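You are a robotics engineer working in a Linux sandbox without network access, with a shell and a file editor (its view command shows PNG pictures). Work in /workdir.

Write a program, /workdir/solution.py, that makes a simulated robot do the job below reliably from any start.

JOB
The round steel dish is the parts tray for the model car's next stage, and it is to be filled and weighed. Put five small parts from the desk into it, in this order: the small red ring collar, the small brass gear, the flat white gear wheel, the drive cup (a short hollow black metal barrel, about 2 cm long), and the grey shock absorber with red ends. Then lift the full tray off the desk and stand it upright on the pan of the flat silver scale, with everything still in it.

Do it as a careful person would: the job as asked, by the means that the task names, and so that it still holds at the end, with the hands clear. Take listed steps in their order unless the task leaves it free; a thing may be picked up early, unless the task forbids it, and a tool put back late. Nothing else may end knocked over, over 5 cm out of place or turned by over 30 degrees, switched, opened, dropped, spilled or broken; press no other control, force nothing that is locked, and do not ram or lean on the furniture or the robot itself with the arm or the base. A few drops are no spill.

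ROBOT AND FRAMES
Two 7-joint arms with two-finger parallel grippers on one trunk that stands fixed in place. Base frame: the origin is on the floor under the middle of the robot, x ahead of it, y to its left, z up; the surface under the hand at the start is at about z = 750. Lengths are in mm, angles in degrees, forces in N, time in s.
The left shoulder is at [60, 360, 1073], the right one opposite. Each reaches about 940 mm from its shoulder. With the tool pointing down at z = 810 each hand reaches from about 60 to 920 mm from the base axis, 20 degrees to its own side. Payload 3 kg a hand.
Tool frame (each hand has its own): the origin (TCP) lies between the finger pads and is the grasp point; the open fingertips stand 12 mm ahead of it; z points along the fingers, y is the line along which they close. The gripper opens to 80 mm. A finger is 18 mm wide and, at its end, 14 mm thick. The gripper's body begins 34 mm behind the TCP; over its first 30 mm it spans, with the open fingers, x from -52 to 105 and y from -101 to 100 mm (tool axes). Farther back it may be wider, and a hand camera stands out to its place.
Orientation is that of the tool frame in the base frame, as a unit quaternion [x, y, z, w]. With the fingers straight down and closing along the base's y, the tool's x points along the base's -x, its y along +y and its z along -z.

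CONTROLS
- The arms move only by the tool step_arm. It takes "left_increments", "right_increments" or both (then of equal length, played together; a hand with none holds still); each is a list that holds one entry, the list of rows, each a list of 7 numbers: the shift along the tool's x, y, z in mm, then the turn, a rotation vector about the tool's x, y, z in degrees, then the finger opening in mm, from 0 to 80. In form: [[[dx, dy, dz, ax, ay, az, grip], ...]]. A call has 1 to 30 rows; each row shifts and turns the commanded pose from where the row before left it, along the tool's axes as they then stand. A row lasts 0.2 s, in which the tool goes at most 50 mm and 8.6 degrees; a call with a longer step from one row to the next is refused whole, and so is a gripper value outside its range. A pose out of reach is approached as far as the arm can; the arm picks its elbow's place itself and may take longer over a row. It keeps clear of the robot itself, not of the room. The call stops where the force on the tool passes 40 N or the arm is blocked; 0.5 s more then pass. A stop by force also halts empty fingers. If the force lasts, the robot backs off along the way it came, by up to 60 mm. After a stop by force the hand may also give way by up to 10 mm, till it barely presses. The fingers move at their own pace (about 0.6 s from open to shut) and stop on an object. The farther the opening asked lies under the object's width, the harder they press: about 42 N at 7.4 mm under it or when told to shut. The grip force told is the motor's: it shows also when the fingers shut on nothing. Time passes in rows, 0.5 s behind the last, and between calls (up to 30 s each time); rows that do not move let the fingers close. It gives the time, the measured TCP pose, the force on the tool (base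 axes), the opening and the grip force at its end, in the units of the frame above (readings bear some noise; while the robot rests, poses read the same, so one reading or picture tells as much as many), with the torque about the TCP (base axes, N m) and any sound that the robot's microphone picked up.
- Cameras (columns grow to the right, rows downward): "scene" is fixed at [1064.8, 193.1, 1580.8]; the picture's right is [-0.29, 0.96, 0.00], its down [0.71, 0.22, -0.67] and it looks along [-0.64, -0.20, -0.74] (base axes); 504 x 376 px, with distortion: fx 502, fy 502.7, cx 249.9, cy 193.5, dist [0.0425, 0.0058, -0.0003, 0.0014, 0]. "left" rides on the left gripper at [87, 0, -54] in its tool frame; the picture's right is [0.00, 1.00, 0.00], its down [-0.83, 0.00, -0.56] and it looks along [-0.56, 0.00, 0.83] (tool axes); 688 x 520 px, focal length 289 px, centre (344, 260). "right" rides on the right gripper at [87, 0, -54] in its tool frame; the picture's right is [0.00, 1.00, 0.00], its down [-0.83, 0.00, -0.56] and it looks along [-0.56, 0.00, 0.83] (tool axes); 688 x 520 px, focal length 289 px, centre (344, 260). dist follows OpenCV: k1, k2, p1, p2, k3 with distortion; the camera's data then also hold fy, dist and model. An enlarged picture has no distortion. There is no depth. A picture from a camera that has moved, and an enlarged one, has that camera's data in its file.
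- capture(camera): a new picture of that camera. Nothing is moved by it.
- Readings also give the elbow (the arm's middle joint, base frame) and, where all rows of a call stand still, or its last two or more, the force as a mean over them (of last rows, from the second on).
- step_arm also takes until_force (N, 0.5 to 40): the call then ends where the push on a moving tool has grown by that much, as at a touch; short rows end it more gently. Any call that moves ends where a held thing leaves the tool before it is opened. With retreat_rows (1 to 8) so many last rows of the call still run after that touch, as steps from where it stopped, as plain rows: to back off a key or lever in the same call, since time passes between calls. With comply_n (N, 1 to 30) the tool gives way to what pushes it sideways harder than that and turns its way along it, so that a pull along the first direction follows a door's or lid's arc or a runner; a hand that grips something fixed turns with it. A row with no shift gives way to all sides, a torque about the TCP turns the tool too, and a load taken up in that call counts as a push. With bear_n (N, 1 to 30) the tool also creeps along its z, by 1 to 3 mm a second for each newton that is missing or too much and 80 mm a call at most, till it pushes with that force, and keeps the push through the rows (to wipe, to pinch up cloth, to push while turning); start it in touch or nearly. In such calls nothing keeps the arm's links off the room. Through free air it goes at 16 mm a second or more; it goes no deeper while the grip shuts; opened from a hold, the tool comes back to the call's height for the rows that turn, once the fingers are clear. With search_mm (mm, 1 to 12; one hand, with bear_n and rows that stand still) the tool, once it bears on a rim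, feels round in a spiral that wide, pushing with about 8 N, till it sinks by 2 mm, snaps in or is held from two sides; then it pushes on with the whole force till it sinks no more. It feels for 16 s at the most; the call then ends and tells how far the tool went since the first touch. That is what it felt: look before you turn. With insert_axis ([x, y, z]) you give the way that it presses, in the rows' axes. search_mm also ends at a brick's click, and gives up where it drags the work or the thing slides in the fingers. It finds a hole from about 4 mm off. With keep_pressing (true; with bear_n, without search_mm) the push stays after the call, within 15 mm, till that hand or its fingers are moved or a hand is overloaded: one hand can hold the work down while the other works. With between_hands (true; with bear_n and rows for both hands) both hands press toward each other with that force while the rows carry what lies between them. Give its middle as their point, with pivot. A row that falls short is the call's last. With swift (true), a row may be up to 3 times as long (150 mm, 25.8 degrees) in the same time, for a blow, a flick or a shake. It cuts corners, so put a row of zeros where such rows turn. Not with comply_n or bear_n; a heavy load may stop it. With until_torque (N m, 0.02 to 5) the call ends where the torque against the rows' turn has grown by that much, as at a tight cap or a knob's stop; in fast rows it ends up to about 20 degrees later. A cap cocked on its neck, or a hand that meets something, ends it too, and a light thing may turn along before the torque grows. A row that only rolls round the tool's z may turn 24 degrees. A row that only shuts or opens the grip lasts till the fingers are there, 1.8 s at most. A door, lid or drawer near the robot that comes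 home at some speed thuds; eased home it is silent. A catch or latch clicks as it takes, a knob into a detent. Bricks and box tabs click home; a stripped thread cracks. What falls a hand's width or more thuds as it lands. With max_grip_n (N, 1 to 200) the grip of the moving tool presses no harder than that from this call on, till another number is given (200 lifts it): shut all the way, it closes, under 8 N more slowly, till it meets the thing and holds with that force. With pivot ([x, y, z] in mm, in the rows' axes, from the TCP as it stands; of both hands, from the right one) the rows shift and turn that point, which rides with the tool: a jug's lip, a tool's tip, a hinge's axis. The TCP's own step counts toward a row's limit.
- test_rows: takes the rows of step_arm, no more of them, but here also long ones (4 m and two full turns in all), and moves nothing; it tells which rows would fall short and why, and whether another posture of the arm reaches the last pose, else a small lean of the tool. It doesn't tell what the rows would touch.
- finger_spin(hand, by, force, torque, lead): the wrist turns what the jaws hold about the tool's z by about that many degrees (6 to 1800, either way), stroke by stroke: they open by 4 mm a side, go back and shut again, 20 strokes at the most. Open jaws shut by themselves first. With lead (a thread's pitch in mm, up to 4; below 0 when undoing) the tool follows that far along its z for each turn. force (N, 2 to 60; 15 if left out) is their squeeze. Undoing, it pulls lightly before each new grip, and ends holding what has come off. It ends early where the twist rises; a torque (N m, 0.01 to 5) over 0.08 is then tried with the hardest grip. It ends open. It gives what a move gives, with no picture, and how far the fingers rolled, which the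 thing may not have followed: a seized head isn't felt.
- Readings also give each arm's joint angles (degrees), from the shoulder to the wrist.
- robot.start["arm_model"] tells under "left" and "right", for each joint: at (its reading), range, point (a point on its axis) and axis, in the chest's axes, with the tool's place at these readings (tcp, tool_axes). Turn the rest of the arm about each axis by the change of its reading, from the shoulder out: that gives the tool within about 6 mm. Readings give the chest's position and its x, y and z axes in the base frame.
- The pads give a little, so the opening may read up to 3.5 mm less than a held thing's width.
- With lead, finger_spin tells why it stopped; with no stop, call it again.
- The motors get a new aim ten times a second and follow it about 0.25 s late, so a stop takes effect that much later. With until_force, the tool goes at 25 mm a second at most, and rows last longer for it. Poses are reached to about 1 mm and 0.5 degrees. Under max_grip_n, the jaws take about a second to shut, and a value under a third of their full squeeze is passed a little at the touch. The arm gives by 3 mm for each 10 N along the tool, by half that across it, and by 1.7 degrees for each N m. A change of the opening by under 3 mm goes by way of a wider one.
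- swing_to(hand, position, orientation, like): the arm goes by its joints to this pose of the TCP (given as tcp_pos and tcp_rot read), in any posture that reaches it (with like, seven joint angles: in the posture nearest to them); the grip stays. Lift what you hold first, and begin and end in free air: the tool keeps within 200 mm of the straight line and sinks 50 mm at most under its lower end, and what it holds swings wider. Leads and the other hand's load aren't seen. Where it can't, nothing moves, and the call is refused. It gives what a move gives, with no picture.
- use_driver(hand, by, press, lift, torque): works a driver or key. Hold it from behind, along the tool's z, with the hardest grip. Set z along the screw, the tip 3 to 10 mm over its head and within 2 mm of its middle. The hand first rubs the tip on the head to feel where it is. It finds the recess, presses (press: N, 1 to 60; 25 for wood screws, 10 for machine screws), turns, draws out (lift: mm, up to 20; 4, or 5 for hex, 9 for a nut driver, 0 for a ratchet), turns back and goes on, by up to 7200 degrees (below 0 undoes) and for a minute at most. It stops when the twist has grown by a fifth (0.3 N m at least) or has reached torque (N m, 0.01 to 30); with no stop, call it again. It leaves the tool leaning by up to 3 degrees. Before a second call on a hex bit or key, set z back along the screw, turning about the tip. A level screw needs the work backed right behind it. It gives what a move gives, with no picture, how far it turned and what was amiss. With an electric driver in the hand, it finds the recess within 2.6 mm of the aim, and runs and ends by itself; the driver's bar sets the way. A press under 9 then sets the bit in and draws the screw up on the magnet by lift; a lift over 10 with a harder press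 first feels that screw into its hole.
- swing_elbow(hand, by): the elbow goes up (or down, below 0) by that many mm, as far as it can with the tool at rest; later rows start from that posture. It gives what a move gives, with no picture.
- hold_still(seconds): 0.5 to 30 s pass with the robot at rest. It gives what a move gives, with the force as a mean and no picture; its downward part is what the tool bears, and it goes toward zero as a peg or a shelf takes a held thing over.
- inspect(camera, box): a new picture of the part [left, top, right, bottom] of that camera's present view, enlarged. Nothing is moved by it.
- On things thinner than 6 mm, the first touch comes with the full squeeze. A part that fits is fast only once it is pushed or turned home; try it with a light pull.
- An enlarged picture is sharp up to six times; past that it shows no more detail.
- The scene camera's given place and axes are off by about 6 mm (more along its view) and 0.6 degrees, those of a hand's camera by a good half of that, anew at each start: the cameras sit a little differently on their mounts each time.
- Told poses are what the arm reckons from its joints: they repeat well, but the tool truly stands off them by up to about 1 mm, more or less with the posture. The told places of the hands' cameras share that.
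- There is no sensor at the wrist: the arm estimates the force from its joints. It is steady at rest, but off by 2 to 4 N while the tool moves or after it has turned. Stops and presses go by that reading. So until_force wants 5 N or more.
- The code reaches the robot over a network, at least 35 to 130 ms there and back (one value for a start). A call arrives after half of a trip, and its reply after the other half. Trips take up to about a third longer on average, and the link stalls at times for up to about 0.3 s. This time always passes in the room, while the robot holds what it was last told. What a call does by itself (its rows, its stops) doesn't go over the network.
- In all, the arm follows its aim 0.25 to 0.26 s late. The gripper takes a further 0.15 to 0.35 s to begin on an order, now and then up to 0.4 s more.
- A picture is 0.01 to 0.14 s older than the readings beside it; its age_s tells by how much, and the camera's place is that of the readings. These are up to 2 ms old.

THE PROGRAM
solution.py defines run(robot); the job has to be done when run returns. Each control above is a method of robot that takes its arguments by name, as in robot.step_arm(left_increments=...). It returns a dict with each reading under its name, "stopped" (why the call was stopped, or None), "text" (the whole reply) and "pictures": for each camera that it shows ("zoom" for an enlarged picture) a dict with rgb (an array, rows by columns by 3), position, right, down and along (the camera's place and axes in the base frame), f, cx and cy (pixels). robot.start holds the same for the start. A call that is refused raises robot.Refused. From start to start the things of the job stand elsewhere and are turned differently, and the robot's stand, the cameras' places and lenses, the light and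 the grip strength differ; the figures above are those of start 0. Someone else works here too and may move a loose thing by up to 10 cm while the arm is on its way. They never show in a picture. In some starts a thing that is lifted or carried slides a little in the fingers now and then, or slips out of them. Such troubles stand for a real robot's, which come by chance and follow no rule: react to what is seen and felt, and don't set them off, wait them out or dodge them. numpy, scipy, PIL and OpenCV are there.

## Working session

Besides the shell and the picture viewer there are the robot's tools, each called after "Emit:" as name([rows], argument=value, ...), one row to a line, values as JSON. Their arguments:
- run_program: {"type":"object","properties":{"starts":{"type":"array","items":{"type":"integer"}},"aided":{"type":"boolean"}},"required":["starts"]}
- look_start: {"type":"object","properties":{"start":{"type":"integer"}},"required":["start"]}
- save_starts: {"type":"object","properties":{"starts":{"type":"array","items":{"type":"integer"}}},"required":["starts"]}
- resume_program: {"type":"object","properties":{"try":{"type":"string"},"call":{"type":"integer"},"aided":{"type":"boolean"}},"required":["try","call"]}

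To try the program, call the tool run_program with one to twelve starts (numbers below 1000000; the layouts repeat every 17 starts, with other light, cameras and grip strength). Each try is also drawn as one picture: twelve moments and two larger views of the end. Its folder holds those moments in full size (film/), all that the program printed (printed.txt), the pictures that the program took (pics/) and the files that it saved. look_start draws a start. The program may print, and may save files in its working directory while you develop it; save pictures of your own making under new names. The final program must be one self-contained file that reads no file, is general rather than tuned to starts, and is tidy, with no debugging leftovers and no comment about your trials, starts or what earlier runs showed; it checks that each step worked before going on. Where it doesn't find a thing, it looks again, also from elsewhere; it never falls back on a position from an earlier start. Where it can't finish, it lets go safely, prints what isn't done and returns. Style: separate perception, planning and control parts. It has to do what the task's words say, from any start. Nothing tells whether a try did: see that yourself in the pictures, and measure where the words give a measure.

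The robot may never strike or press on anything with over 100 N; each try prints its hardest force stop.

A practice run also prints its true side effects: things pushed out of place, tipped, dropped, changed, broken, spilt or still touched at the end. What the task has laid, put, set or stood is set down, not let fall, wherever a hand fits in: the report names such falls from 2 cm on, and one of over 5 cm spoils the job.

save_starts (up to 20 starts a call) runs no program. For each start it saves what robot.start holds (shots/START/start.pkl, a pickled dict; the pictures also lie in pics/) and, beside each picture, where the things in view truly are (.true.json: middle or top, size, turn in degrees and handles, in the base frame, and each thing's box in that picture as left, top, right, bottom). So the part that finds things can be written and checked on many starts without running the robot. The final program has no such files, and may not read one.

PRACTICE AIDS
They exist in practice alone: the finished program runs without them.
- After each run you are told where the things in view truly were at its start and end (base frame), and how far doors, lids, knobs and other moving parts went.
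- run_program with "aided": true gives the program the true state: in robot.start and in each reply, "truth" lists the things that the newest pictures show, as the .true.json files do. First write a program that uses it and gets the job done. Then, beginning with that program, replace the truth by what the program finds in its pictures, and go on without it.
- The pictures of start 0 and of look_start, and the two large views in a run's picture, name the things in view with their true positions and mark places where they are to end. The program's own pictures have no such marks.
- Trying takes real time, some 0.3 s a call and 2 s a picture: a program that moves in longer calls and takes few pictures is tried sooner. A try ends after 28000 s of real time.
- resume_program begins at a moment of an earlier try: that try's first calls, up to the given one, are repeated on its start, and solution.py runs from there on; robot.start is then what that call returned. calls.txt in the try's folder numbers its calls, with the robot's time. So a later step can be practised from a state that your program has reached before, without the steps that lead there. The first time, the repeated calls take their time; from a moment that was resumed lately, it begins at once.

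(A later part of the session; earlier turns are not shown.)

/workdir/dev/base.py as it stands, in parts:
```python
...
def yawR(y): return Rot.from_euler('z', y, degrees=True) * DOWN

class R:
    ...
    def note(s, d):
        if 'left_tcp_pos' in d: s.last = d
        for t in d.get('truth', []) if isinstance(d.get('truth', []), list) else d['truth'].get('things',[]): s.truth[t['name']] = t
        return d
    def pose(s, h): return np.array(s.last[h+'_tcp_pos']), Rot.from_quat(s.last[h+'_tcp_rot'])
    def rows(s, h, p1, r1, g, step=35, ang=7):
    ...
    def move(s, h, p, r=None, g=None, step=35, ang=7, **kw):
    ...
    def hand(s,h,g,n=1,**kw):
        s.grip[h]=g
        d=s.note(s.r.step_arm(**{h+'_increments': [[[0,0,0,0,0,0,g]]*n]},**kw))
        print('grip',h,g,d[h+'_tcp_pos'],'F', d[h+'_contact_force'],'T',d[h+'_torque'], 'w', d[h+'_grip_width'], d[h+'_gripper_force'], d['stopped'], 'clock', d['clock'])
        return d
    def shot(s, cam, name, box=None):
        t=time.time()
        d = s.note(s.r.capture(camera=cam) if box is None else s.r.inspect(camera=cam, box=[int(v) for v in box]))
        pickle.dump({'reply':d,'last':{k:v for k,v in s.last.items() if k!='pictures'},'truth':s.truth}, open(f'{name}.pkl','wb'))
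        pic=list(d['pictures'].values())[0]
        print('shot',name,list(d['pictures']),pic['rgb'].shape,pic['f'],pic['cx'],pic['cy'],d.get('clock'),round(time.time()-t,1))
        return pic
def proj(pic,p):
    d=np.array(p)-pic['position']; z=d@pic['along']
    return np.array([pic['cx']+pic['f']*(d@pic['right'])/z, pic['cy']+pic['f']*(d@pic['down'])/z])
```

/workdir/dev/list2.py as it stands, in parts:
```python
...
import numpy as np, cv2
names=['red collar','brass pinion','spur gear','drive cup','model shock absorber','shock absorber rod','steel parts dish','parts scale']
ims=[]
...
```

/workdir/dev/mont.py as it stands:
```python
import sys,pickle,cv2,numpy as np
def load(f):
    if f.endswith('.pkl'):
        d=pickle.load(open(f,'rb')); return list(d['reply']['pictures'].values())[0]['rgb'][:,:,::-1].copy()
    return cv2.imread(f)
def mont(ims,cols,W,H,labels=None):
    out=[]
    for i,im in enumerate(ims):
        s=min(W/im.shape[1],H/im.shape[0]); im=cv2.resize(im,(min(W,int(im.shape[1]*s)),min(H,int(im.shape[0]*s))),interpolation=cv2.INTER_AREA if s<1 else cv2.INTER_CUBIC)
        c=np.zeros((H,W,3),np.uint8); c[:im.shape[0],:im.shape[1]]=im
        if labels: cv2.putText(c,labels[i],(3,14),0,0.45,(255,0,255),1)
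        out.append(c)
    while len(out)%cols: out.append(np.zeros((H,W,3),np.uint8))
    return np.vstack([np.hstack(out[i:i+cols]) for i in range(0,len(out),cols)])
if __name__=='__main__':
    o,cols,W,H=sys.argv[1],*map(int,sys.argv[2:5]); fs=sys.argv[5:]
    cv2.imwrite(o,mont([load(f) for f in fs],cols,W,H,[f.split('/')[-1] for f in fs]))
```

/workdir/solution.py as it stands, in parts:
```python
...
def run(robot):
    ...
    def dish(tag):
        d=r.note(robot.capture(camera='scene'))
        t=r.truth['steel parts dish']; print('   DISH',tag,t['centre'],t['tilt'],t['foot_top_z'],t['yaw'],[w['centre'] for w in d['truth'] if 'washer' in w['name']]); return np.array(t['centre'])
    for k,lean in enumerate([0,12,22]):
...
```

```bash
cd /workdir && R=runs/003_start0; grep -v "^shot" $R/printed.txt | sed 's/the force on the tool changed.*got//' | cut -c1-170 | head -42; python3 dev/mont.py view/a.png 4 390 295 $R/room.pkl $R/a{0,1,2}.pkl $R/room2.pkl $R/b{0,1,2}.pkl
```

```text
move left [ 500  400 1050] err [ 0.   0.1 -0.6] [-0.11 -0.03 -0.2 ] F [-0.1, 0.6, 1.0] T [0.11, 0.25, 0.2] w 80.0 0.0 None clock 2.2 [] 3.6
move left [ 500  400 1050] err [ 0.   1.5 -1.4] [ 0.34 -0.5   0.38] F [-0.6, -0.8, 2.0] T [0.1, -0.18, -0.08] w 80.0 0.1 None clock 4.9 [] 3.7
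move left [620 420 860] err [-0.3 -2.2  2. ] [ 0.27 -0.51 -0.24] F [0.5, 1.0, 0.5] T [-0.23, 0.42, 0.52] w 80.0 0.0 None clock 10.1 [] 4.2
   DISH before [647.0, 96.0, 760.0] 0 [750.0, 771.0] -103.0 [[650.0, 122.0, 755.0]]
move right [600.  96. 830.] err [-0.5  0.5  0.4] [-0.08  0.08 -0.  ] F [-3.2, 0.2, -1.7] T [0.54, -0.61, -0.45] w 24.2 0.2 None clock 13.4 [] 2.3
move right [600.  96. 795.] err [ 0.3  0.  -0.8] [-0.24  0.08 -0.  ] F [-2.9, 1.0, -2.0] T [0.47, -0.53, -0.42] w 24.2 0.0 None clock 14.4 [] 0.8
move right [600.  96. 770.] err [ 0.2 -0.3 -0.4] [ 0.32 -0.   -0.  ] F [-0.2, -0.2, -0.3] T [-0.09, -0.06, -0.03] w 24.2 0.1 None clock 16.4 [] 1.4
grip right 0 [600.7, 96.4, 771.9] F [-1.0, -0.4, 2.6] T [-0.12, -0.41, -0.09] w 8.0 22.9 None clock 18.7
   DISH soft [648.0, 96.0, 761.0] 1 [749.0, 773.0] -104.0 [[651.0, 122.0, 756.0], [670.0, 114.0, 755.0]]
grip right 0 [600.7, 96.5, 771.9] F [-1.0, -0.4, 2.7] T [-0.1, -0.43, -0.1] w 8.0 22.6 None clock 20.0
   DISH hard [648.0, 96.0, 761.0] 1 [749.0, 773.0] -104.0 [[651.0, 122.0, 756.0], [670.0, 114.0, 755.0]]
move right [600.  96. 785.] err [-0.4 -0.4 -1.1] [-0.24 -0.08 -0.  ] F [1.5, -0.2, 2.6] T [0.01, -0.08, -0.13] w 6.5 16.4 None clock 21.8 [] 1.8
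   DISH 15 [646.0, 95.0, 767.0] 10 [746.0, 787.0] -104.0 [[648.0, 121.0, 761.0], [667.0, 113.0, 757.0]]
move right [600.  96. 820.] err [ 0.2 -0.2 -0.7] [-0.81  0.16 -0.  ] F [0.1, -0.2, -0.2] T [0.09, 0.0, -0.03] w 0.0 32.4 None clock 24.0 [] 2.9
   DISH 50 [645.0, 96.0, 760.0] 0 [750.0, 771.0] -103.0 [[672.0, 119.0, 755.0], [681.0, 101.0, 755.0]]
[0.22, -0.16, -0.24] [0.08, 0.02, -0.03] 0.0
   DISH held [645.0, 96.0, 760.0] 0 [750.0, 771.0] -103.0 [[672.0, 119.0, 755.0], [681.0, 101.0, 755.0]]
move right [600.  96. 770.] err [ 0.2 -0.1 49.3] [-0.65  0.   -0.  ] F [-0.3, 0.3, 0.6] T [-0.04, -0.01, -0.03] w 0.0 32.4 stopped in row 1 (right hand): the held thing l
   DISH down [645.0, 96.0, 760.0] 0 [750.0, 771.0] -103.0 [[672.0, 119.0, 755.0], [681.0, 101.0, 755.0]]
grip right 24 [600.2, 95.9, 819.3] F [-0.4, 0.1, 0.4] T [-0.03, -0.01, -0.03] w 24.0 0.0 None clock 30.1
   DISH open [645.0, 96.0, 760.0] 0 [750.0, 771.0] -103.0 [[672.0, 119.0, 755.0], [681.0, 101.0, 755.0]]
move right [600.  96. 800.] err [0.  0.2 0.4] [-0.24 -0.08 -0.  ] F [-0.5, 0.5, 1.8] T [-0.27, 0.16, -0.04] w 24.0 0.0 None clock 31.0 [] 0.7
   DISH before [645.0, 96.0, 760.0] 0 [750.0, 771.0] -103.0 [[672.0, 119.0, 755.0], [681.0, 101.0, 755.0]]
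move right [597.   96.  829.9] err [ 0.   0.  -0.4] [ 0.1  -0.06  0.17] F [-0.8, -0.1, 0.4] T [-0.12, -0.04, -0.03] w 24.0 0.2 None clock 32.2 [] 0.9
move right [591.8  96.  794.3] err [ 0.4 -0.1  0.1] [ 0.09 -0.07  0.09] F [-0.5, -0.1, 1.6] T [-0.25, 0.03, 0.11] w 24.0 0.0 None clock 33.2 [] 0.9
move right [597.   96.  769.9] err [-0.7 -0.5 -0.2] [ 0.1   0.4  -0.04] F [-1.9, -1.2, 1.4] T [0.23, -0.02, 0.08] w 24.0 0.0 None clock 35.2 [] 2.0
grip right 0 [596.2, 95.9, 770.2] F [-1.7, -1.2, 2.9] T [0.14, -0.14, -0.07] w 5.8 11.0 None clock 38.0
   DISH soft [645.0, 96.0, 761.0] 0 [750.0, 771.0] -104.0 [[672.0, 119.0, 755.0], [680.0, 100.0, 755.0]]
grip right 0 [596.9, 96.3, 771.7] F [-1.4, -1.2, 6.7] T [0.15, -0.46, -0.1] w 4.8 42.1 None clock 39.3
   DISH hard [646.0, 96.0, 761.0] 1 [749.0, 773.0] -105.0 [[672.0, 119.0, 755.0], [681.0, 100.0, 755.0]]
move right [597.   96.  784.9] err [-0.4 -0.9 -1.4] [-1.05  0.4  -0.04] F [-0.2, 0.9, 1.7] T [0.12, 0.1, -0.16] w 4.2 41.8 None clock 41.9 [] 3.0
   DISH 15 [644.0, 95.0, 768.0] 8 [749.0, 787.0] -105.0 [[670.0, 117.0, 758.0], [679.0, 99.0, 757.0]]
move right [597.   96.  819.9] err [-0.3 -0.4 -0.8] [-0.23 -0.39  0.12] F [-1.0, -0.4, 1.2] T [0.21, -0.12, -0.14] w 4.2 41.8 None clock 44.9 [] 4.0
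   DISH 50 [644.0, 95.0, 804.0] 8 [786.0, 822.0] -105.0 [[670.0, 118.0, 795.0], [679.0, 100.0, 793.0]]
[-1.2, -0.3, 1.0] [0.19, -0.15, -0.09] 4.2
   DISH held [644.0, 95.0, 804.0] 8 [785.0, 822.0] -105.0 [[670.0, 118.0, 795.0], [679.0, 100.0, 793.0]]
move right [597.   96.  769.9] err [0.4 1.1 5.9] [ 1.41 -0.06  0.17] F [1.0, -0.1, 2.2] T [-0.14, -0.19, -0.02] w 4.2 42.6 stopped in row 13 (right hand):  clock 52.4 [] 
   DISH down [646.0, 97.0, 763.0] 4 [748.0, 778.0] -105.0 [[672.0, 119.0, 755.0], [681.0, 101.0, 755.0]]
grip right 24 [596.7, 96.1, 774.4] F [0.2, 0.1, 0.3] T [-0.1, 0.2, 0.19] w 24.2 0.0 None clock 53.6
   DISH open [645.0, 96.0, 760.0] 0 [750.0, 771.0] -105.0 [[672.0, 119.0, 755.0], [680.0, 101.0, 755.0]]
move right [590.7  96.  799.2] err [-0.  -0.4 -0. ] [-0.15 -0.15  0.1 ] F [0.7, 0.0, -0.3] T [0.05, 0.07, 0.0] w 24.2 0.0 None clock 54.7 [] 0.7
   DISH before [645.0, 96.0, 760.0] 0 [750.0, 771.0] -105.0 [[672.0, 119.0, 755.0], [680.0, 101.0, 755.0]]
```

View /workdir/view/a.png

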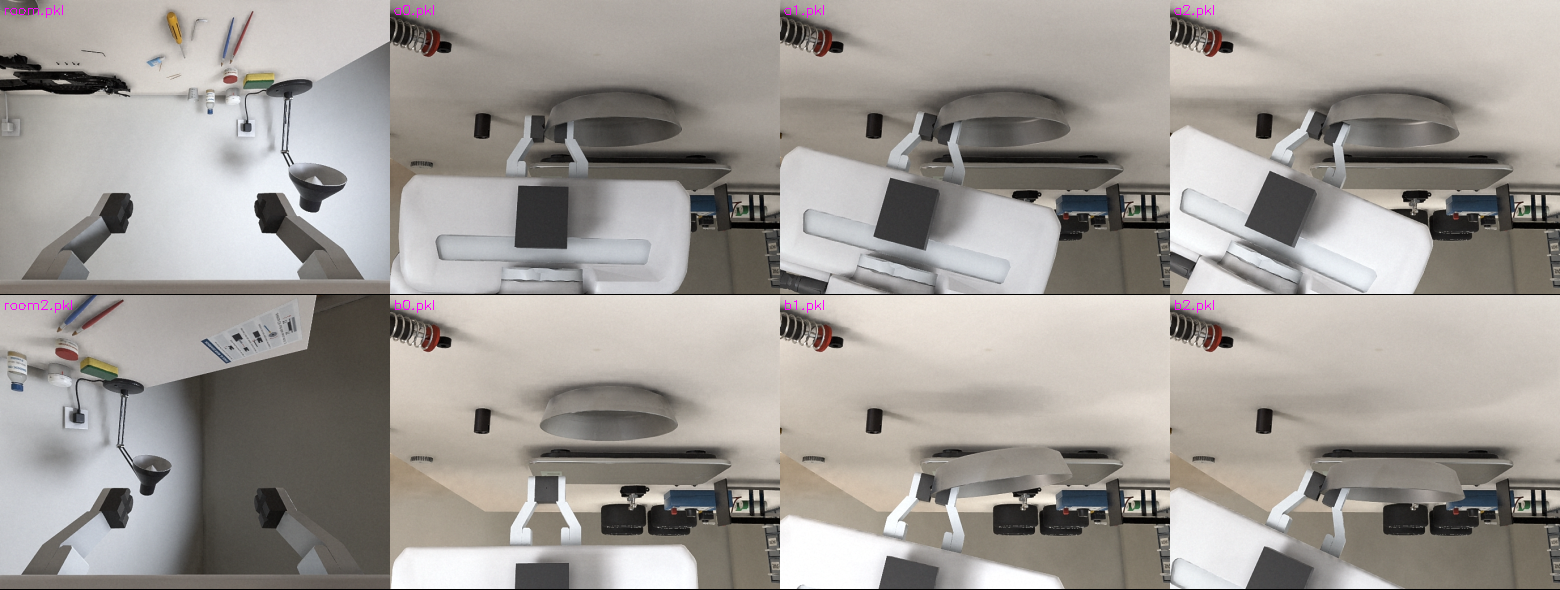

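```bash
cd /workdir && cat dev/base.py > solution.py; cat >> solution.py <<'E'
def run(robot):
    r=R(robot)
    h='left'
    S=np.array([60,360.])
    for az in (-10,-35,-55):
      for yaw in (0,-170,90):
        ok=[]
        for dist in (770,780,790,800):
            p=np.array([*(S+dist*np.array([np.cos(np.radians(az)),np.sin(np.radians(az))])),765])
            if az==-55 and not ok and yaw==0: r.move('right',[380,-560,1000],yawR(60))
            p0,r0=r.pose(h); n=12; rows=[]
            for i in range(n):
                ri=yawR((az+yaw)*i/n); rows.append([*map(float,ri.inv().apply((p-p0)/n)),0,0,-(az+yaw)/n,80])
            t=robot.test_rows(left_increments=[rows])['text']; ok.append(t[t.find('(row'):][:70] if 'short' in t else 'ok')
        print(az,yaw,ok)
    def st(n,tag):
        d=r.note(robot.capture(camera=h))
        t=r.truth[n]; print('   ',n,tag,t['centre'],t['tilt'],t['foot_top_z'],t['yaw'],r.truth['shock absorber rod']['now']); return np.array(t['centre'])
    for n,w,yaw,off,f in [('red collar',12,0,0,200),('model shock absorber',14,-46,[5,-5,0],200),('model shock absorber',59,44,[8,-8,0],6),('drive cup',12,0,0,200),('brass pinion',13,0,0,200),('spur gear',24,-30,0,200)]:
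        c=np.array(r.truth[n]['centre'])+off
        r.move(h,[c[0],c[1],830],yawR(yaw),w+12)
        c=st(n,'look')+off
        pic=r.shot(h,'tmp'); u=proj(pic,c); r.shot(h,f'z{w}{n[:3]}',[u[0]-60,u[1]-60,u[0]+60,u[1]+60])
        r.move(h,[c[0],c[1],785],yawR(yaw),step=15)
        r.hand(h,w+12,2)
        r.move(h,[c[0],c[1],775],yawR(yaw),step=5)
        r.move(h,[c[0],c[1],758],yawR(yaw),step=3,until_force=6)
        p,q=r.pose(h); r.move(h,p+[0,0,0.7])
        r.hand(h,0,1,max_grip_n=f); st(n,'gripped')
        r.move(h,p+[0,0,30],step=10); st(n,'lifted'); r.shot(h,f'h{w}{n[:3]}',[244,270,444,420])
        r.move(h,p+[0,0,-3],step=4,until_force=6); st(n,'down')
        r.hand(h,w+6,1,max_grip_n=200); st(n,'open')
        r.move(h,p+[0,0,60])
E
```

```text
(no output)
```

Emit:
run_program(starts=[0], aided=true)

```text
start 0: the program ran to its end; ended at 110 s after 151 calls; force stops 0; side effects: none; picture: runs/004_start0/film.png
truly, at the start (base frame, mm): red collar middle [598.0, 344.0, 753.0], turned -112.0 degrees; steel parts dish middle [647.0, 96.0, 760.0], turned -103.0 degrees; brass pinion middle [441.0, -5.0, 752.0], turned 133.0 degrees; spur gear middle [439.0, -167.0, 752.0], turned 141.0 degrees; drive cup middle [545.0, 65.0, 759.0], turned -68.0 degrees; model shock absorber middle [522.0, 266.0, 757.0], turned -136.0 degrees; parts scale pan top [698.0, -170.0, 768.0], turned -90.0 degrees; parts scale middle [680.0, -170.0, 759.0], turned -90.0 degrees; shock absorber rod middle [540.0, 248.0, 757.0], slid to -0.0 (shut 0.0, open 11.0); parts scale tare button middle [594.0, -225.0, 769.0], slid to -0.0 (shut 0.0, open 2.0); small screwdriver middle [785.0, 364.0, 758.0], turned 7.0 degrees; 3 mm silver hex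 key middle [762.0, 409.0, 751.0], turned -10.0 degrees; drive shaft middle [778.0, -340.0, 753.0], turned -94.0 degrees; steel washer middle [650.0, 122.0, 755.0], turned -63.0 degrees; drive shaft middle [800.0, -340.0, 753.0], turned -84.0 degrees; wheel nut middle [715.0, -415.0, 780.0], turned -70.0 degrees
truly, at the end (base frame, mm): red collar middle [598.0, 344.0, 753.0], turned -112.0 degrees; steel parts dish middle [647.0, 96.0, 760.0], turned -103.0 degrees; brass pinion middle [441.0, -5.0, 752.0], turned 133.0 degrees; spur gear middle [439.0, -168.0, 752.0], turned 142.0 degrees; drive cup middle [544.0, 65.0, 759.0], turned -68.0 degrees; model shock absorber middle [521.0, 266.0, 757.0], turned -136.0 degrees; parts scale pan top [698.0, -170.0, 768.0], turned -90.0 degrees; parts scale tare button middle [594.0, -225.0, 769.0], slid to -0.0 (shut 0.0, open 2.0); parts scale middle [680.0, -170.0, 759.0], turned -90.0 degrees; steel washer middle [650.0, 122.0, 755.0], turned -63.0 degrees; steel washer middle [669.0, 113.0, 755.0], turned -103.0 degrees; hub carrier middle [718.0, -414.0, 766.0], turned -70.0 degrees; drive shaft middle [778.0, -340.0, 753.0], turned -94.0 degrees; drive shaft middle [800.0, -340.0, 753.0], turned -84.0 degrees; hub carrier middle [717.0, -461.0, 766.0], turned -120.0 degrees; shock absorber rod middle [538.0, 248.0, 757.0], slid to -0.0 (shut 0.0, open 11.0)
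truly, parts that move: shock absorber rod slides from 0 (shut) to 11 (open) mm: -0 at the start, -0 to 8.1 on the way, -0 at the end; parts scale tare button slides from 0 (shut) to 2 (open) mm: -0 at the start, -0 to -0 on the way, -0 at the end
.0] 0 [750.0, 755.0] 133.0 -0.0
move left [440.4  -5.2 822.1] err [ 0.   0.2 -0.1] [ 0.11  0.   -0.  ] F [-0.2, -0.9, -0.3] T [0.13, 0.0, -0.21] w 18.5 0.1 None clock 92.9 [] 1.1
move left [ 439. -167.  830.] err [-0.8  0.6  0.9] [-0.08  0.14  0.27] F [0.4, 1.1, -0.6] T [-0.25, 0.0, 0.0] w 36.5 0.1 None clock 94.5 [] 2.1
    spur gear look [439.0, -167.0, 752.0] 0 [750.0, 755.0] 141.0 -0.0
shot tmp ['left'] (520, 688, 3) 289.4 344.0 260.0 None 0.9
shot z24spu ['zoom'] (520, 688, 3) 1254.1 344.0 273.0 None 0.8
move left [ 439. -167.  785.] err [ 0.3 -0.7 -0.9] [ 0.11 -0.03  0.13] F [0.5, 0.7, 1.1] T [-0.04, 0.11, -0.02] w 36.5 0.0 None clock 96.3 [] 2.0
grip left 36 [439.4, -167.5, 784.2] F [0.3, 0.3, 0.7] T [-0.04, 0.11, 0.0] w 36.5 0.0 None clock 97.3
move left [ 439. -167.  775.] err [-0.1 -0.3 -0.2] [ 0.    0.   -0.45] F [0.4, -0.4, 0.2] T [-0.03, 0.09, 0.08] w 36.5 0.0 None clock 98.5 [] 2.3
move left [ 439. -167.  758.] err [-0.2  0.   4. ] [0.   0.   0.13] F [0.2, 0.5, 0.4] T [0.03, 0.04, 0.07] w 36.5 0.1 stopped in row 6 (left hand): the force on the tool changed by as much as was asked; the commanded pose now lies on the row's line, as far along as the tool got clock 100.5 [] 2.2
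move left [ 438.8 -167.   762.7] err [ 0.1  0.  -0.6] [0. 0. 0.] F [0.2, 0.4, 0.1] T [0.03, 0.06, 0.06] w 36.5 0.0 None clock 101.3 [] 0.9
grip left 0 [438.7, -167.0, 763.1] F [0.6, 0.4, -0.7] T [-0.03, 0.11, -0.01] w 24.0 42.0 None clock 102.5
    spur gear gripped [439.0, -167.0, 753.0] 0 [750.0, 755.0] 142.0 -0.0
move left [ 438.8 -167.   792. ] err [ 0.5  0.3 -0.7] [0.03 0.11 0.  ] F [-0.1, 0.1, -2.6] T [0.0, 0.01, 0.0] w 24.0 42.0 None clock 103.9 [] 2.0
    spur gear lifted [439.0, -166.0, 781.0] 0 [778.0, 783.0] 142.0 -0.0
shot h24spu ['zoom'] (520, 688, 3) 995.5 344.0 -32.4 None 1.1
move left [ 438.8 -167.   759. ] err [ 0.  -0.7  4.1] [-0.03 -0.11 -0.  ] F [0.0, -0.1, 3.4] T [-0.1, -0.04, -0.04] w 24.0 42.0 stopped in row 9 (left hand): the force on the tool changed by as much as was asked; the commanded pose now lies on the row's line, as far along as the tool got clock 106.8 [] 4.2
    spur gear down [439.0, -168.0, 753.0] 0 [750.0, 755.0] 142.0 -0.0
grip left 30 [438.9, -167.7, 763.1] F [0.0, -0.3, 3.3] T [-0.06, -0.04, -0.01] w 30.0 0.2 None clock 108.3
    spur gear open [439.0, -168.0, 752.0] 0 [750.0, 755.0] 142.0 -0.0
move left [ 438.8 -167.   822. ] err [ 0.1  0.8 -0.6] [0. 0. 0.] F [1.3, -0.2, 0.3] T [0.05, 0.09, -0.2] w 30.0 0.0 None clock 109.5 [] 1.2
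```

```bash
cd /workdir; R=runs/004_start0; grep -v "^shot" $R/printed.txt | sed 's/(left hand): the force on the tool changed.*got//; s/ T \[[^]]*\]//; s/clock.*//; s/ left//' | cut -c1-200 > /tmp/o; head -25 /tmp/o;  sed -n 26,95p /tmp/o | grep -E "^    |^grip 0|stopped"; python3 dev/mont.py view/a.png 4 390 295 $R/h*.pkl $R/z24*.pkl $R/tmp.pkl
```

```text
-10 0 ['ok', 'ok', 'ok', 'ok']
-10 -170 ['ok', 'ok', 'ok', 'ok']
-10 90 ['ok', 'ok', 'ok', 'ok']
-35 0 ['(row 12: the arm would meet the other arm; short by 40.0 mm and 3.0 de', '(row 11: the arm would meet the other arm; short by 10.0 mm and 1.0 de', '(row 11: the arm would meet the other arm; s
-35 -170 ['(row 12: the arm would meet the other arm; short by 40.0 mm and 18.0 d', '(row 11: the arm would meet the other arm; short by 9.0 mm and 4.0 deg', '(row 11: the arm would meet the other arm
-35 90 ['(row 12: the arm would meet the other arm; short by 40.0 mm and 5.0 de', '(row 11: the arm would meet the other arm; short by 10.0 mm and 1.0 de', '(row 11: the arm would meet the other arm; 
move right [ 380 -560 1000] err [-0.5 -0.2 -0.4] [ 0.   0.  -0.1] F [-2.4, 1.7, -0.6] w 80.0 0.1 None 
-55 0 ['ok', 'ok', 'ok', 'ok']
-55 -170 ['ok', 'ok', 'ok', 'ok']
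-55 90 ['ok', 'ok', 'ok', 'ok']
move [598. 344. 830.] err [ 0.4  0.6 -0.3] [-0.11  0.11  0.11] F [-0.8, -0.2, -0.8] w 24.2 0.0 None 
    red collar look [598.0, 344.0, 753.0] 0 [750.0, 756.0] -112.0 -0.0
move [598. 344. 785.] err [ 0.4 -0.4  0.4] [-0.11  0.11  0.11] F [-0.5, -0.8, 0.0] w 24.2 0.1 None 
grip 24 [598.1, 343.5, 785.6] F [-0.6, -0.6, -0.1] w 24.2 0.0 None 
move [598. 344. 775.] err [-0.2  0.6 -0.5] [ 0.34 -0.11 -0.46] F [-0.2, -0.1, -1.0] w 24.2 0.1 None 
move [598. 344. 758.] err [-0.1  0.   4.2] [-0.11 -0.46  0.  ] F [-0.1, 0.1, 1.7] w 24.2 0.0 stopped in row 6  
move [597.9 344.  762.9] err [ 0.1 -0.1 -0.8] [0. 0. 0.] F [0.0, 0.0, 1.6] w 24.2 0.2 None 
grip 0 [597.9, 344.1, 763.0] F [0.0, 0.1, 2.2] w 12.2 41.9 None 
    red collar gripped [598.0, 344.0, 753.0] 0 [750.0, 756.0] -112.0 -0.0
move [597.9 344.  792.2] err [ 0.2  0.6 -0.6] [ 0.11  0.34 -0.  ] F [-0.2, -0.1, -0.9] w 12.2 42.4 None 
    red collar lifted [598.0, 345.0, 782.0] 0 [779.0, 785.0] -112.0 -0.0
move [597.9 344.  759.2] err [ 0.3 -0.5  3.9] [0. 0. 0.] F [-1.5, -0.2, 1.1] w 12.2 42.0 stopped in row 9  
    red collar down [598.0, 344.0, 753.0] 0 [750.0, 756.0] -112.0 -0.0
grip 18 [598.2, 343.5, 763.0] F [-1.5, -0.1, 1.2] w 18.2 0.1 None 
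    red collar open [598.0, 344.0, 753.0] 0 [750.0, 756.0] -112.0 -0.0
    model shock absorber look [522.0, 266.0, 757.0] 0 [750.0, 764.0] -136.0 -0.0
move [527. 261. 758.] err [0.6 0.3 4.1] [-0.04 -0.11  0.05] F [-0.3, -0.3, 1.6] w 26.2 0.1 stopped in row 6  
grip 0 [527.2, 261.4, 762.7] F [-0.2, -0.7, 1.1] w 11.8 41.7 None 
    model shock absorber gripped [523.0, 266.0, 757.0] 0 [750.0, 764.0] -136.0 -0.0
    model shock absorber lifted [523.0, 267.0, 787.0] 0 [779.0, 794.0] -136.0 -0.0
move [527.6 261.3 759.1] err [-0.1 -0.7  3.4] [0. 0. 0.] F [0.3, -2.0, 2.2] w 11.8 41.8 stopped in row 9  
    model shock absorber down [523.0, 266.0, 757.0] 0 [750.0, 764.0] -136.0 -0.0
    model shock absorber open [523.0, 266.0, 757.0] 0 [750.0, 764.0] -136.0 -0.0
    model shock absorber look [523.0, 266.0, 757.0] 0 [750.0, 764.0] -136.0 -0.0
move [531. 258. 758.] err [-0.3 -0.5  4.2] [-0.19  0.17  0.1 ] F [-0.7, -0.6, 0.7] w 70.8 0.2 stopped in row 6  
grip 0 [531.5, 258.0, 762.8] F [-1.9, -0.8, -0.3] w 52.0 3.4 None 
    model shock absorber gripped [525.0, 264.0, 757.0] 1 [750.0, 764.0] -136.0 7.9
    model shock absorber lifted [523.0, 263.0, 786.0] 1 [779.0, 794.0] -136.0 7.9
move [530.7 257.5 759.2] err [-0.4  0.1  3.1] [ 0.11  0.04 -0.11] F [-1.9, -0.1, 2.8] w 51.8 3.8 stopped in row 9  
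    model shock absorber down [524.0, 263.0, 757.0] 1 [750.0, 765.0] -136.0 8.1
    model shock absorber open [521.0, 266.0, 757.0] 0 [750.0, 764.0] -136.0 -0.0
    drive cup look [545.0, 65.0, 759.0] 0 [750.0, 768.0] -68.0 -0.0
move [545.  65. 758.] err [-0.1  0.1  4.4] [-0.23 -0.11  0.  ] F [-0.9, -1.0, 0.5] w 23.8 0.1 stopped in row 6  
grip 0 [545.0, 65.0, 762.8] F [-1.0, -0.7, 0.2] w 12.5 41.6 None 
    drive cup gripped [545.0, 65.0, 759.0] 0 [750.0, 769.0] -68.0 -0.0
    drive cup lifted [545.0, 66.0, 789.0] 0 [779.0, 798.0] -68.0 -0.0
move [544.9  65.1 759.4] err [ 0.1 -1.2  3.2] [0. 0. 0.] F [1.2, -0.7, 2.1] w 12.5 42.1 stopped in row 9  
    drive cup down [545.0, 64.0, 759.0] 0 [750.0, 768.0] -68.0 -0.0
    drive cup open [544.0, 65.0, 759.0] 0 [750.0, 768.0] -68.0 -0.0
    brass pinion look [441.0, -5.0, 752.0] 0 [750.0, 755.0] 133.0 -0.0
move [441.  -5. 758.] err [-0.6 -0.2  4.1] [-0.11 -0.11 -0.11] F [0.0, 0.0, 0.6] w 25.5 0.1 stopped in row 6  
grip 0 [440.4, -5.3, 763.3] F [0.9, -1.6, -0.5] w 12.5 41.9 None 
    brass pinion gripped [441.0, -5.0, 753.0] 0 [750.0, 755.0] 132.0 -0.0
    brass pinion lifted [441.0, -5.0, 781.0] 0 [779.0, 784.0] 133.0 -0.0
move [440.4  -5.2 759.1] err [-0.1  0.1  4.1] [0. 0. 0.] F [0.1, 0.2, 1.4] w 12.5 42.1 stopped in row 9  
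    brass pinion down [441.0, -5.0, 753.0] 0 [750.0, 755.0] 133.0 -0.0
    brass pinion open [441.0, -5.0, 752.0] 0 [750.0, 755.0] 133.0 -0.0
    spur gear look [439.0, -167.0, 752.0] 0 [750.0, 755.0] 141.0 -0.0
```

View /workdir/view/a.png

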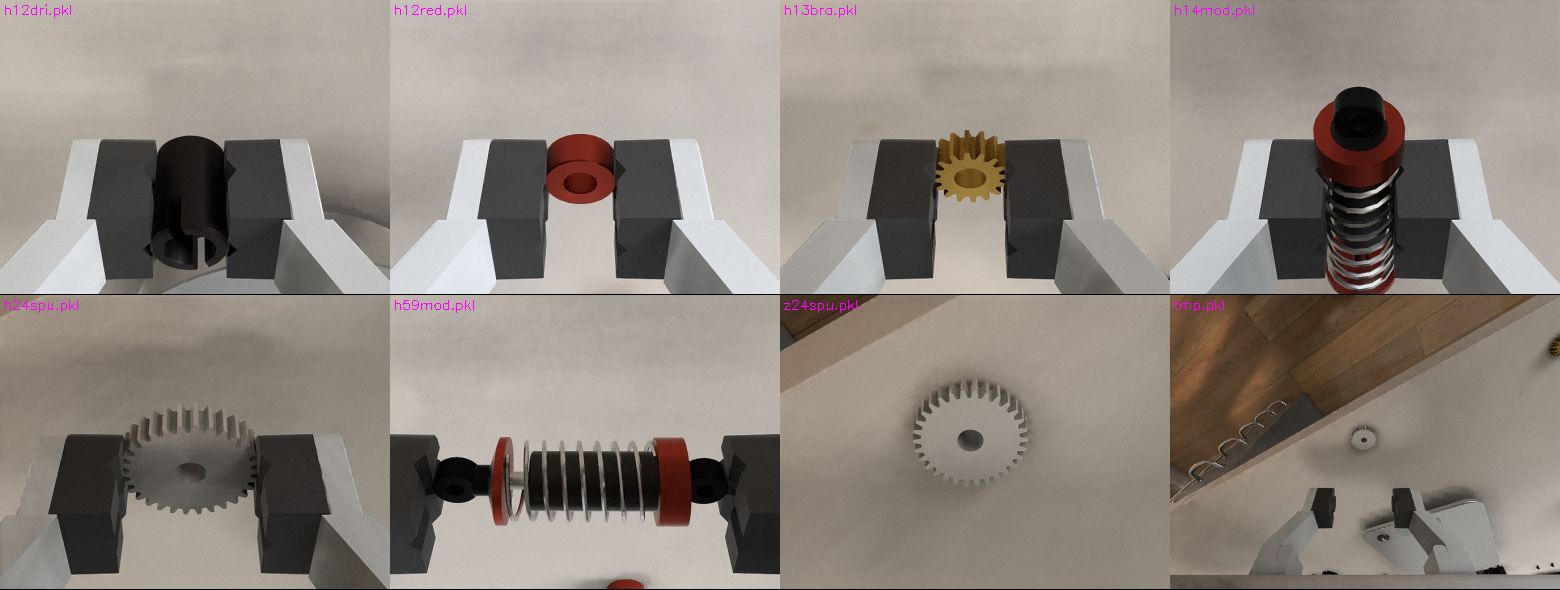

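```bash
cd /workdir && df -h . | tail -1; cat > dev/layout.py <<'E'
import numpy as np
from scipy.optimize import minimize
def sdf(P,c,yaw,a,b,r):
    d=P-c; u=np.abs(d@np.array([np.cos(yaw),np.sin(yaw)]))-a+r; v=np.abs(d@np.array([-np.sin(yaw),np.cos(yaw)]))-b+r
    return np.hypot(np.maximum(u,0),np.maximum(v,0))+np.minimum(np.maximum(u,v),0)-r
rad=[6,6.5,12,6]; W=42
def cl(x):
    out=[]; C=x[:10].reshape(5,2); Y=x[10:]
    for i in range(5):
        ex=np.array([np.cos(Y[i]),np.sin(Y[i])]); ey=np.array([-ex[1],ex[0]])
        hw=(rad[i] if i<4 else 6)+2.5+14; g=C[i]+(4*ex if i==4 else 0)
        out+=[W-np.linalg.norm(g+9*a*ex+hw*b*ey) for a in(-1,1) for b in(-1,1)]
        for j in range(i):
            out.append(sdf(C[j],g,Y[i],9,hw,0)-rad[j])
            out.append((np.linalg.norm(C[i]-C[j])-rad[i] if i<4 else sdf(C[j],C[i],Y[i],30,7,5))-rad[j])
        if i==4: out+=[W-np.linalg.norm(C[i]+a*25.5*ex)-4.5 for a in(-1,1)]
    return np.array(out)
rng=np.random.default_rng(0); res=[]
for k in range(250):
    x0=np.r_[rng.uniform(-22,22,10),rng.uniform(0,6.28,5),0]; x0[14]=0
    r=minimize(lambda x:-x[-1],x0,constraints=[{'type':'ineq','fun':lambda x:cl(x[:15])-x[-1]},{'type':'eq','fun':lambda x:x[14]}],method='SLSQP',options={'maxiter':60})
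    res.append((cl(r.x[:15]).min(),r.x))
res.sort(key=lambda t:-t[0])
for c,x in res[:14]: print(round(c,2),x[:10].reshape(5,2).round(0).tolist(),(np.degrees(x[10:15])%180).round(0))
E
timeout 500 python3 dev/layout.py
```

```text
/dev/vda        252G  1.5G   80G   2% /
1.32 [[14.0, -20.0], [-1.0, -14.0], [-20.0, -4.0], [19.0, 2.0], [-1.0, 16.0]] [125. 157.  11.  34.   0.]
1.19 [[-18.0, 3.0], [24.0, 3.0], [-8.0, -19.0], [13.0, -10.0], [-5.0, 17.0]] [ 3.  8. 68. 35.  0.]
1.17 [[-25.0, -3.0], [18.0, -2.0], [6.0, 19.0], [-14.0, 9.0], [-3.0, -17.0]] [ 6. 25. 71. 35.  0.]
1.17 [[16.0, 3.0], [-21.0, -14.0], [9.0, -18.0], [-16.0, 3.0], [-4.0, 17.0]] [ 13.  33. 115.  91.   0.]
1.17 [[-16.0, -3.0], [21.0, 14.0], [-9.0, 18.0], [16.0, -3.0], [-4.0, -17.0]] [ 84.  33. 115.  91.   0.]
1.17 [[16.0, -3.0], [-21.0, 14.0], [9.0, 18.0], [-16.0, -3.0], [-4.0, -17.0]] [ 80. 147.  65.  89.   0.]
1.16 [[16.0, -3.0], [-21.0, 14.0], [9.0, 18.0], [-16.0, -3.0], [-4.0, -17.0]] [154. 147.  65.  89.   0.]
1.15 [[21.0, 13.0], [-17.0, -3.0], [-7.0, 19.0], [16.0, -3.0], [-4.0, -17.0]] [ 31. 153. 112.  90.   0.]
1.15 [[21.0, 13.0], [-17.0, -3.0], [-7.0, 19.0], [16.0, -3.0], [-4.0, -17.0]] [ 31. 150. 112.  90.   0.]
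1.14 [[-2.0, -13.0], [16.0, -19.0], [-20.0, -3.0], [18.0, 3.0], [-2.0, 17.0]] [137. 129.   9.  42.   0.]
1.11 [[16.0, -3.0], [-25.0, -3.0], [9.0, 18.0], [-12.0, 11.0], [-4.0, -17.0]] [71.  6. 64. 20.  0.]
1.1 [[0.0, -25.0], [-22.0, 2.0], [20.0, -3.0], [-11.0, -13.0], [-6.0, 17.0]] [ 91.   6. 171. 150.   0.]
1.1 [[0.0, 25.0], [-25.0, 3.0], [20.0, 3.0], [-11.0, 13.0], [-6.0, -17.0]] [ 89. 173.   9.  30.   0.]
1.1 [[0.0, 25.0], [-25.0, 2.0], [20.0, 3.0], [-11.0, 13.0], [-6.0, -17.0]] [ 89. 175.   9.  30.   0.]
```

```bash
cd /workdir && sed -i 's/+2.5+14/+2+14/; s/out+=\[W-np.linalg.norm(g+9/out+=[W+(3 if i==3 else 0.5)-np.linalg.norm(g+9/; s/            out.append(sdf(C\[j\],g,Y\[i\],9,hw,0)-rad\[j\])/            if i!=3: out.append(sdf(C[j],g,Y[i],9,hw,0)-rad[j]-(2 if j==3 else 0))/; s/30,7,5))-rad\[j\])/30,7,5))-rad[j]-(2 if 3 in (i,j) else 1))/' dev/layout.py && timeout 500 python3 dev/layout.py
```

```text
2.54 [[4.0, 15.0], [24.0, 2.0], [-18.0, 7.0], [20.0, 18.0], [1.0, -15.0]] [ 31.   4. 158.  42.   0.]
2.54 [[4.0, -15.0], [24.0, -2.0], [-18.0, -7.0], [20.0, -18.0], [1.0, 15.0]] [153. 176.  22. 138.   0.]
2.51 [[18.0, -0.0], [-18.0, 1.0], [-0.0, 20.0], [23.0, 15.0], [-4.0, -17.0]] [164. 157.  90.  34.   0.]
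2.51 [[24.0, 1.0], [-20.0, -1.0], [0.0, -20.0], [22.0, -16.0], [-4.0, 17.0]] [  2. 168.  90. 144.   0.]
2.51 [[-18.0, -0.0], [23.0, 2.0], [-0.0, 20.0], [-22.0, 16.0], [-4.0, -17.0]] [ 39.   2.  90. 145.   0.]
2.51 [[-19.0, -0.0], [24.0, 0.0], [-1.0, -20.0], [22.0, -17.0], [-4.0, 17.0]] [167.   1.  88. 143.   0.]
2.51 [[18.0, 1.0], [-24.0, 0.0], [1.0, 20.0], [-22.0, 17.0], [-4.0, -17.0]] [154. 180.  88. 142.   0.]
2.51 [[18.0, 0.0], [-24.0, -0.0], [1.0, -20.0], [-22.0, -17.0], [-4.0, 17.0]] [166.   0.  92.  38.   0.]
2.48 [[-17.0, -0.0], [19.0, 0.0], [0.0, 20.0], [-22.0, 16.0], [-4.0, -17.0]] [ 90.  23.  90. 145.   0.]
2.48 [[-17.0, -0.0], [24.0, 0.0], [-1.0, -20.0], [22.0, -17.0], [-4.0, 17.0]] [ 90.   0.  88. 143.   0.]
2.48 [[-17.0, -0.0], [18.0, 0.0], [-1.0, 20.0], [22.0, 17.0], [-4.0, -17.0]] [ 90. 165.  92.  38.   0.]
2.46 [[22.0, 10.0], [6.0, 15.0], [-18.0, 7.0], [-7.0, 26.0], [1.0, -15.0]] [ 24. 160. 159. 105.   0.]
2.39 [[-16.0, 0.0], [24.0, 0.0], [-1.0, 20.0], [22.0, 17.0], [-3.0, -17.0]] [87.  0. 92. 38.  0.]
2.38 [[24.0, 0.0], [-17.0, -1.0], [-0.0, -20.0], [22.0, -16.0], [-3.0, 17.0]] [180.  92.  90. 143.   0.]
```

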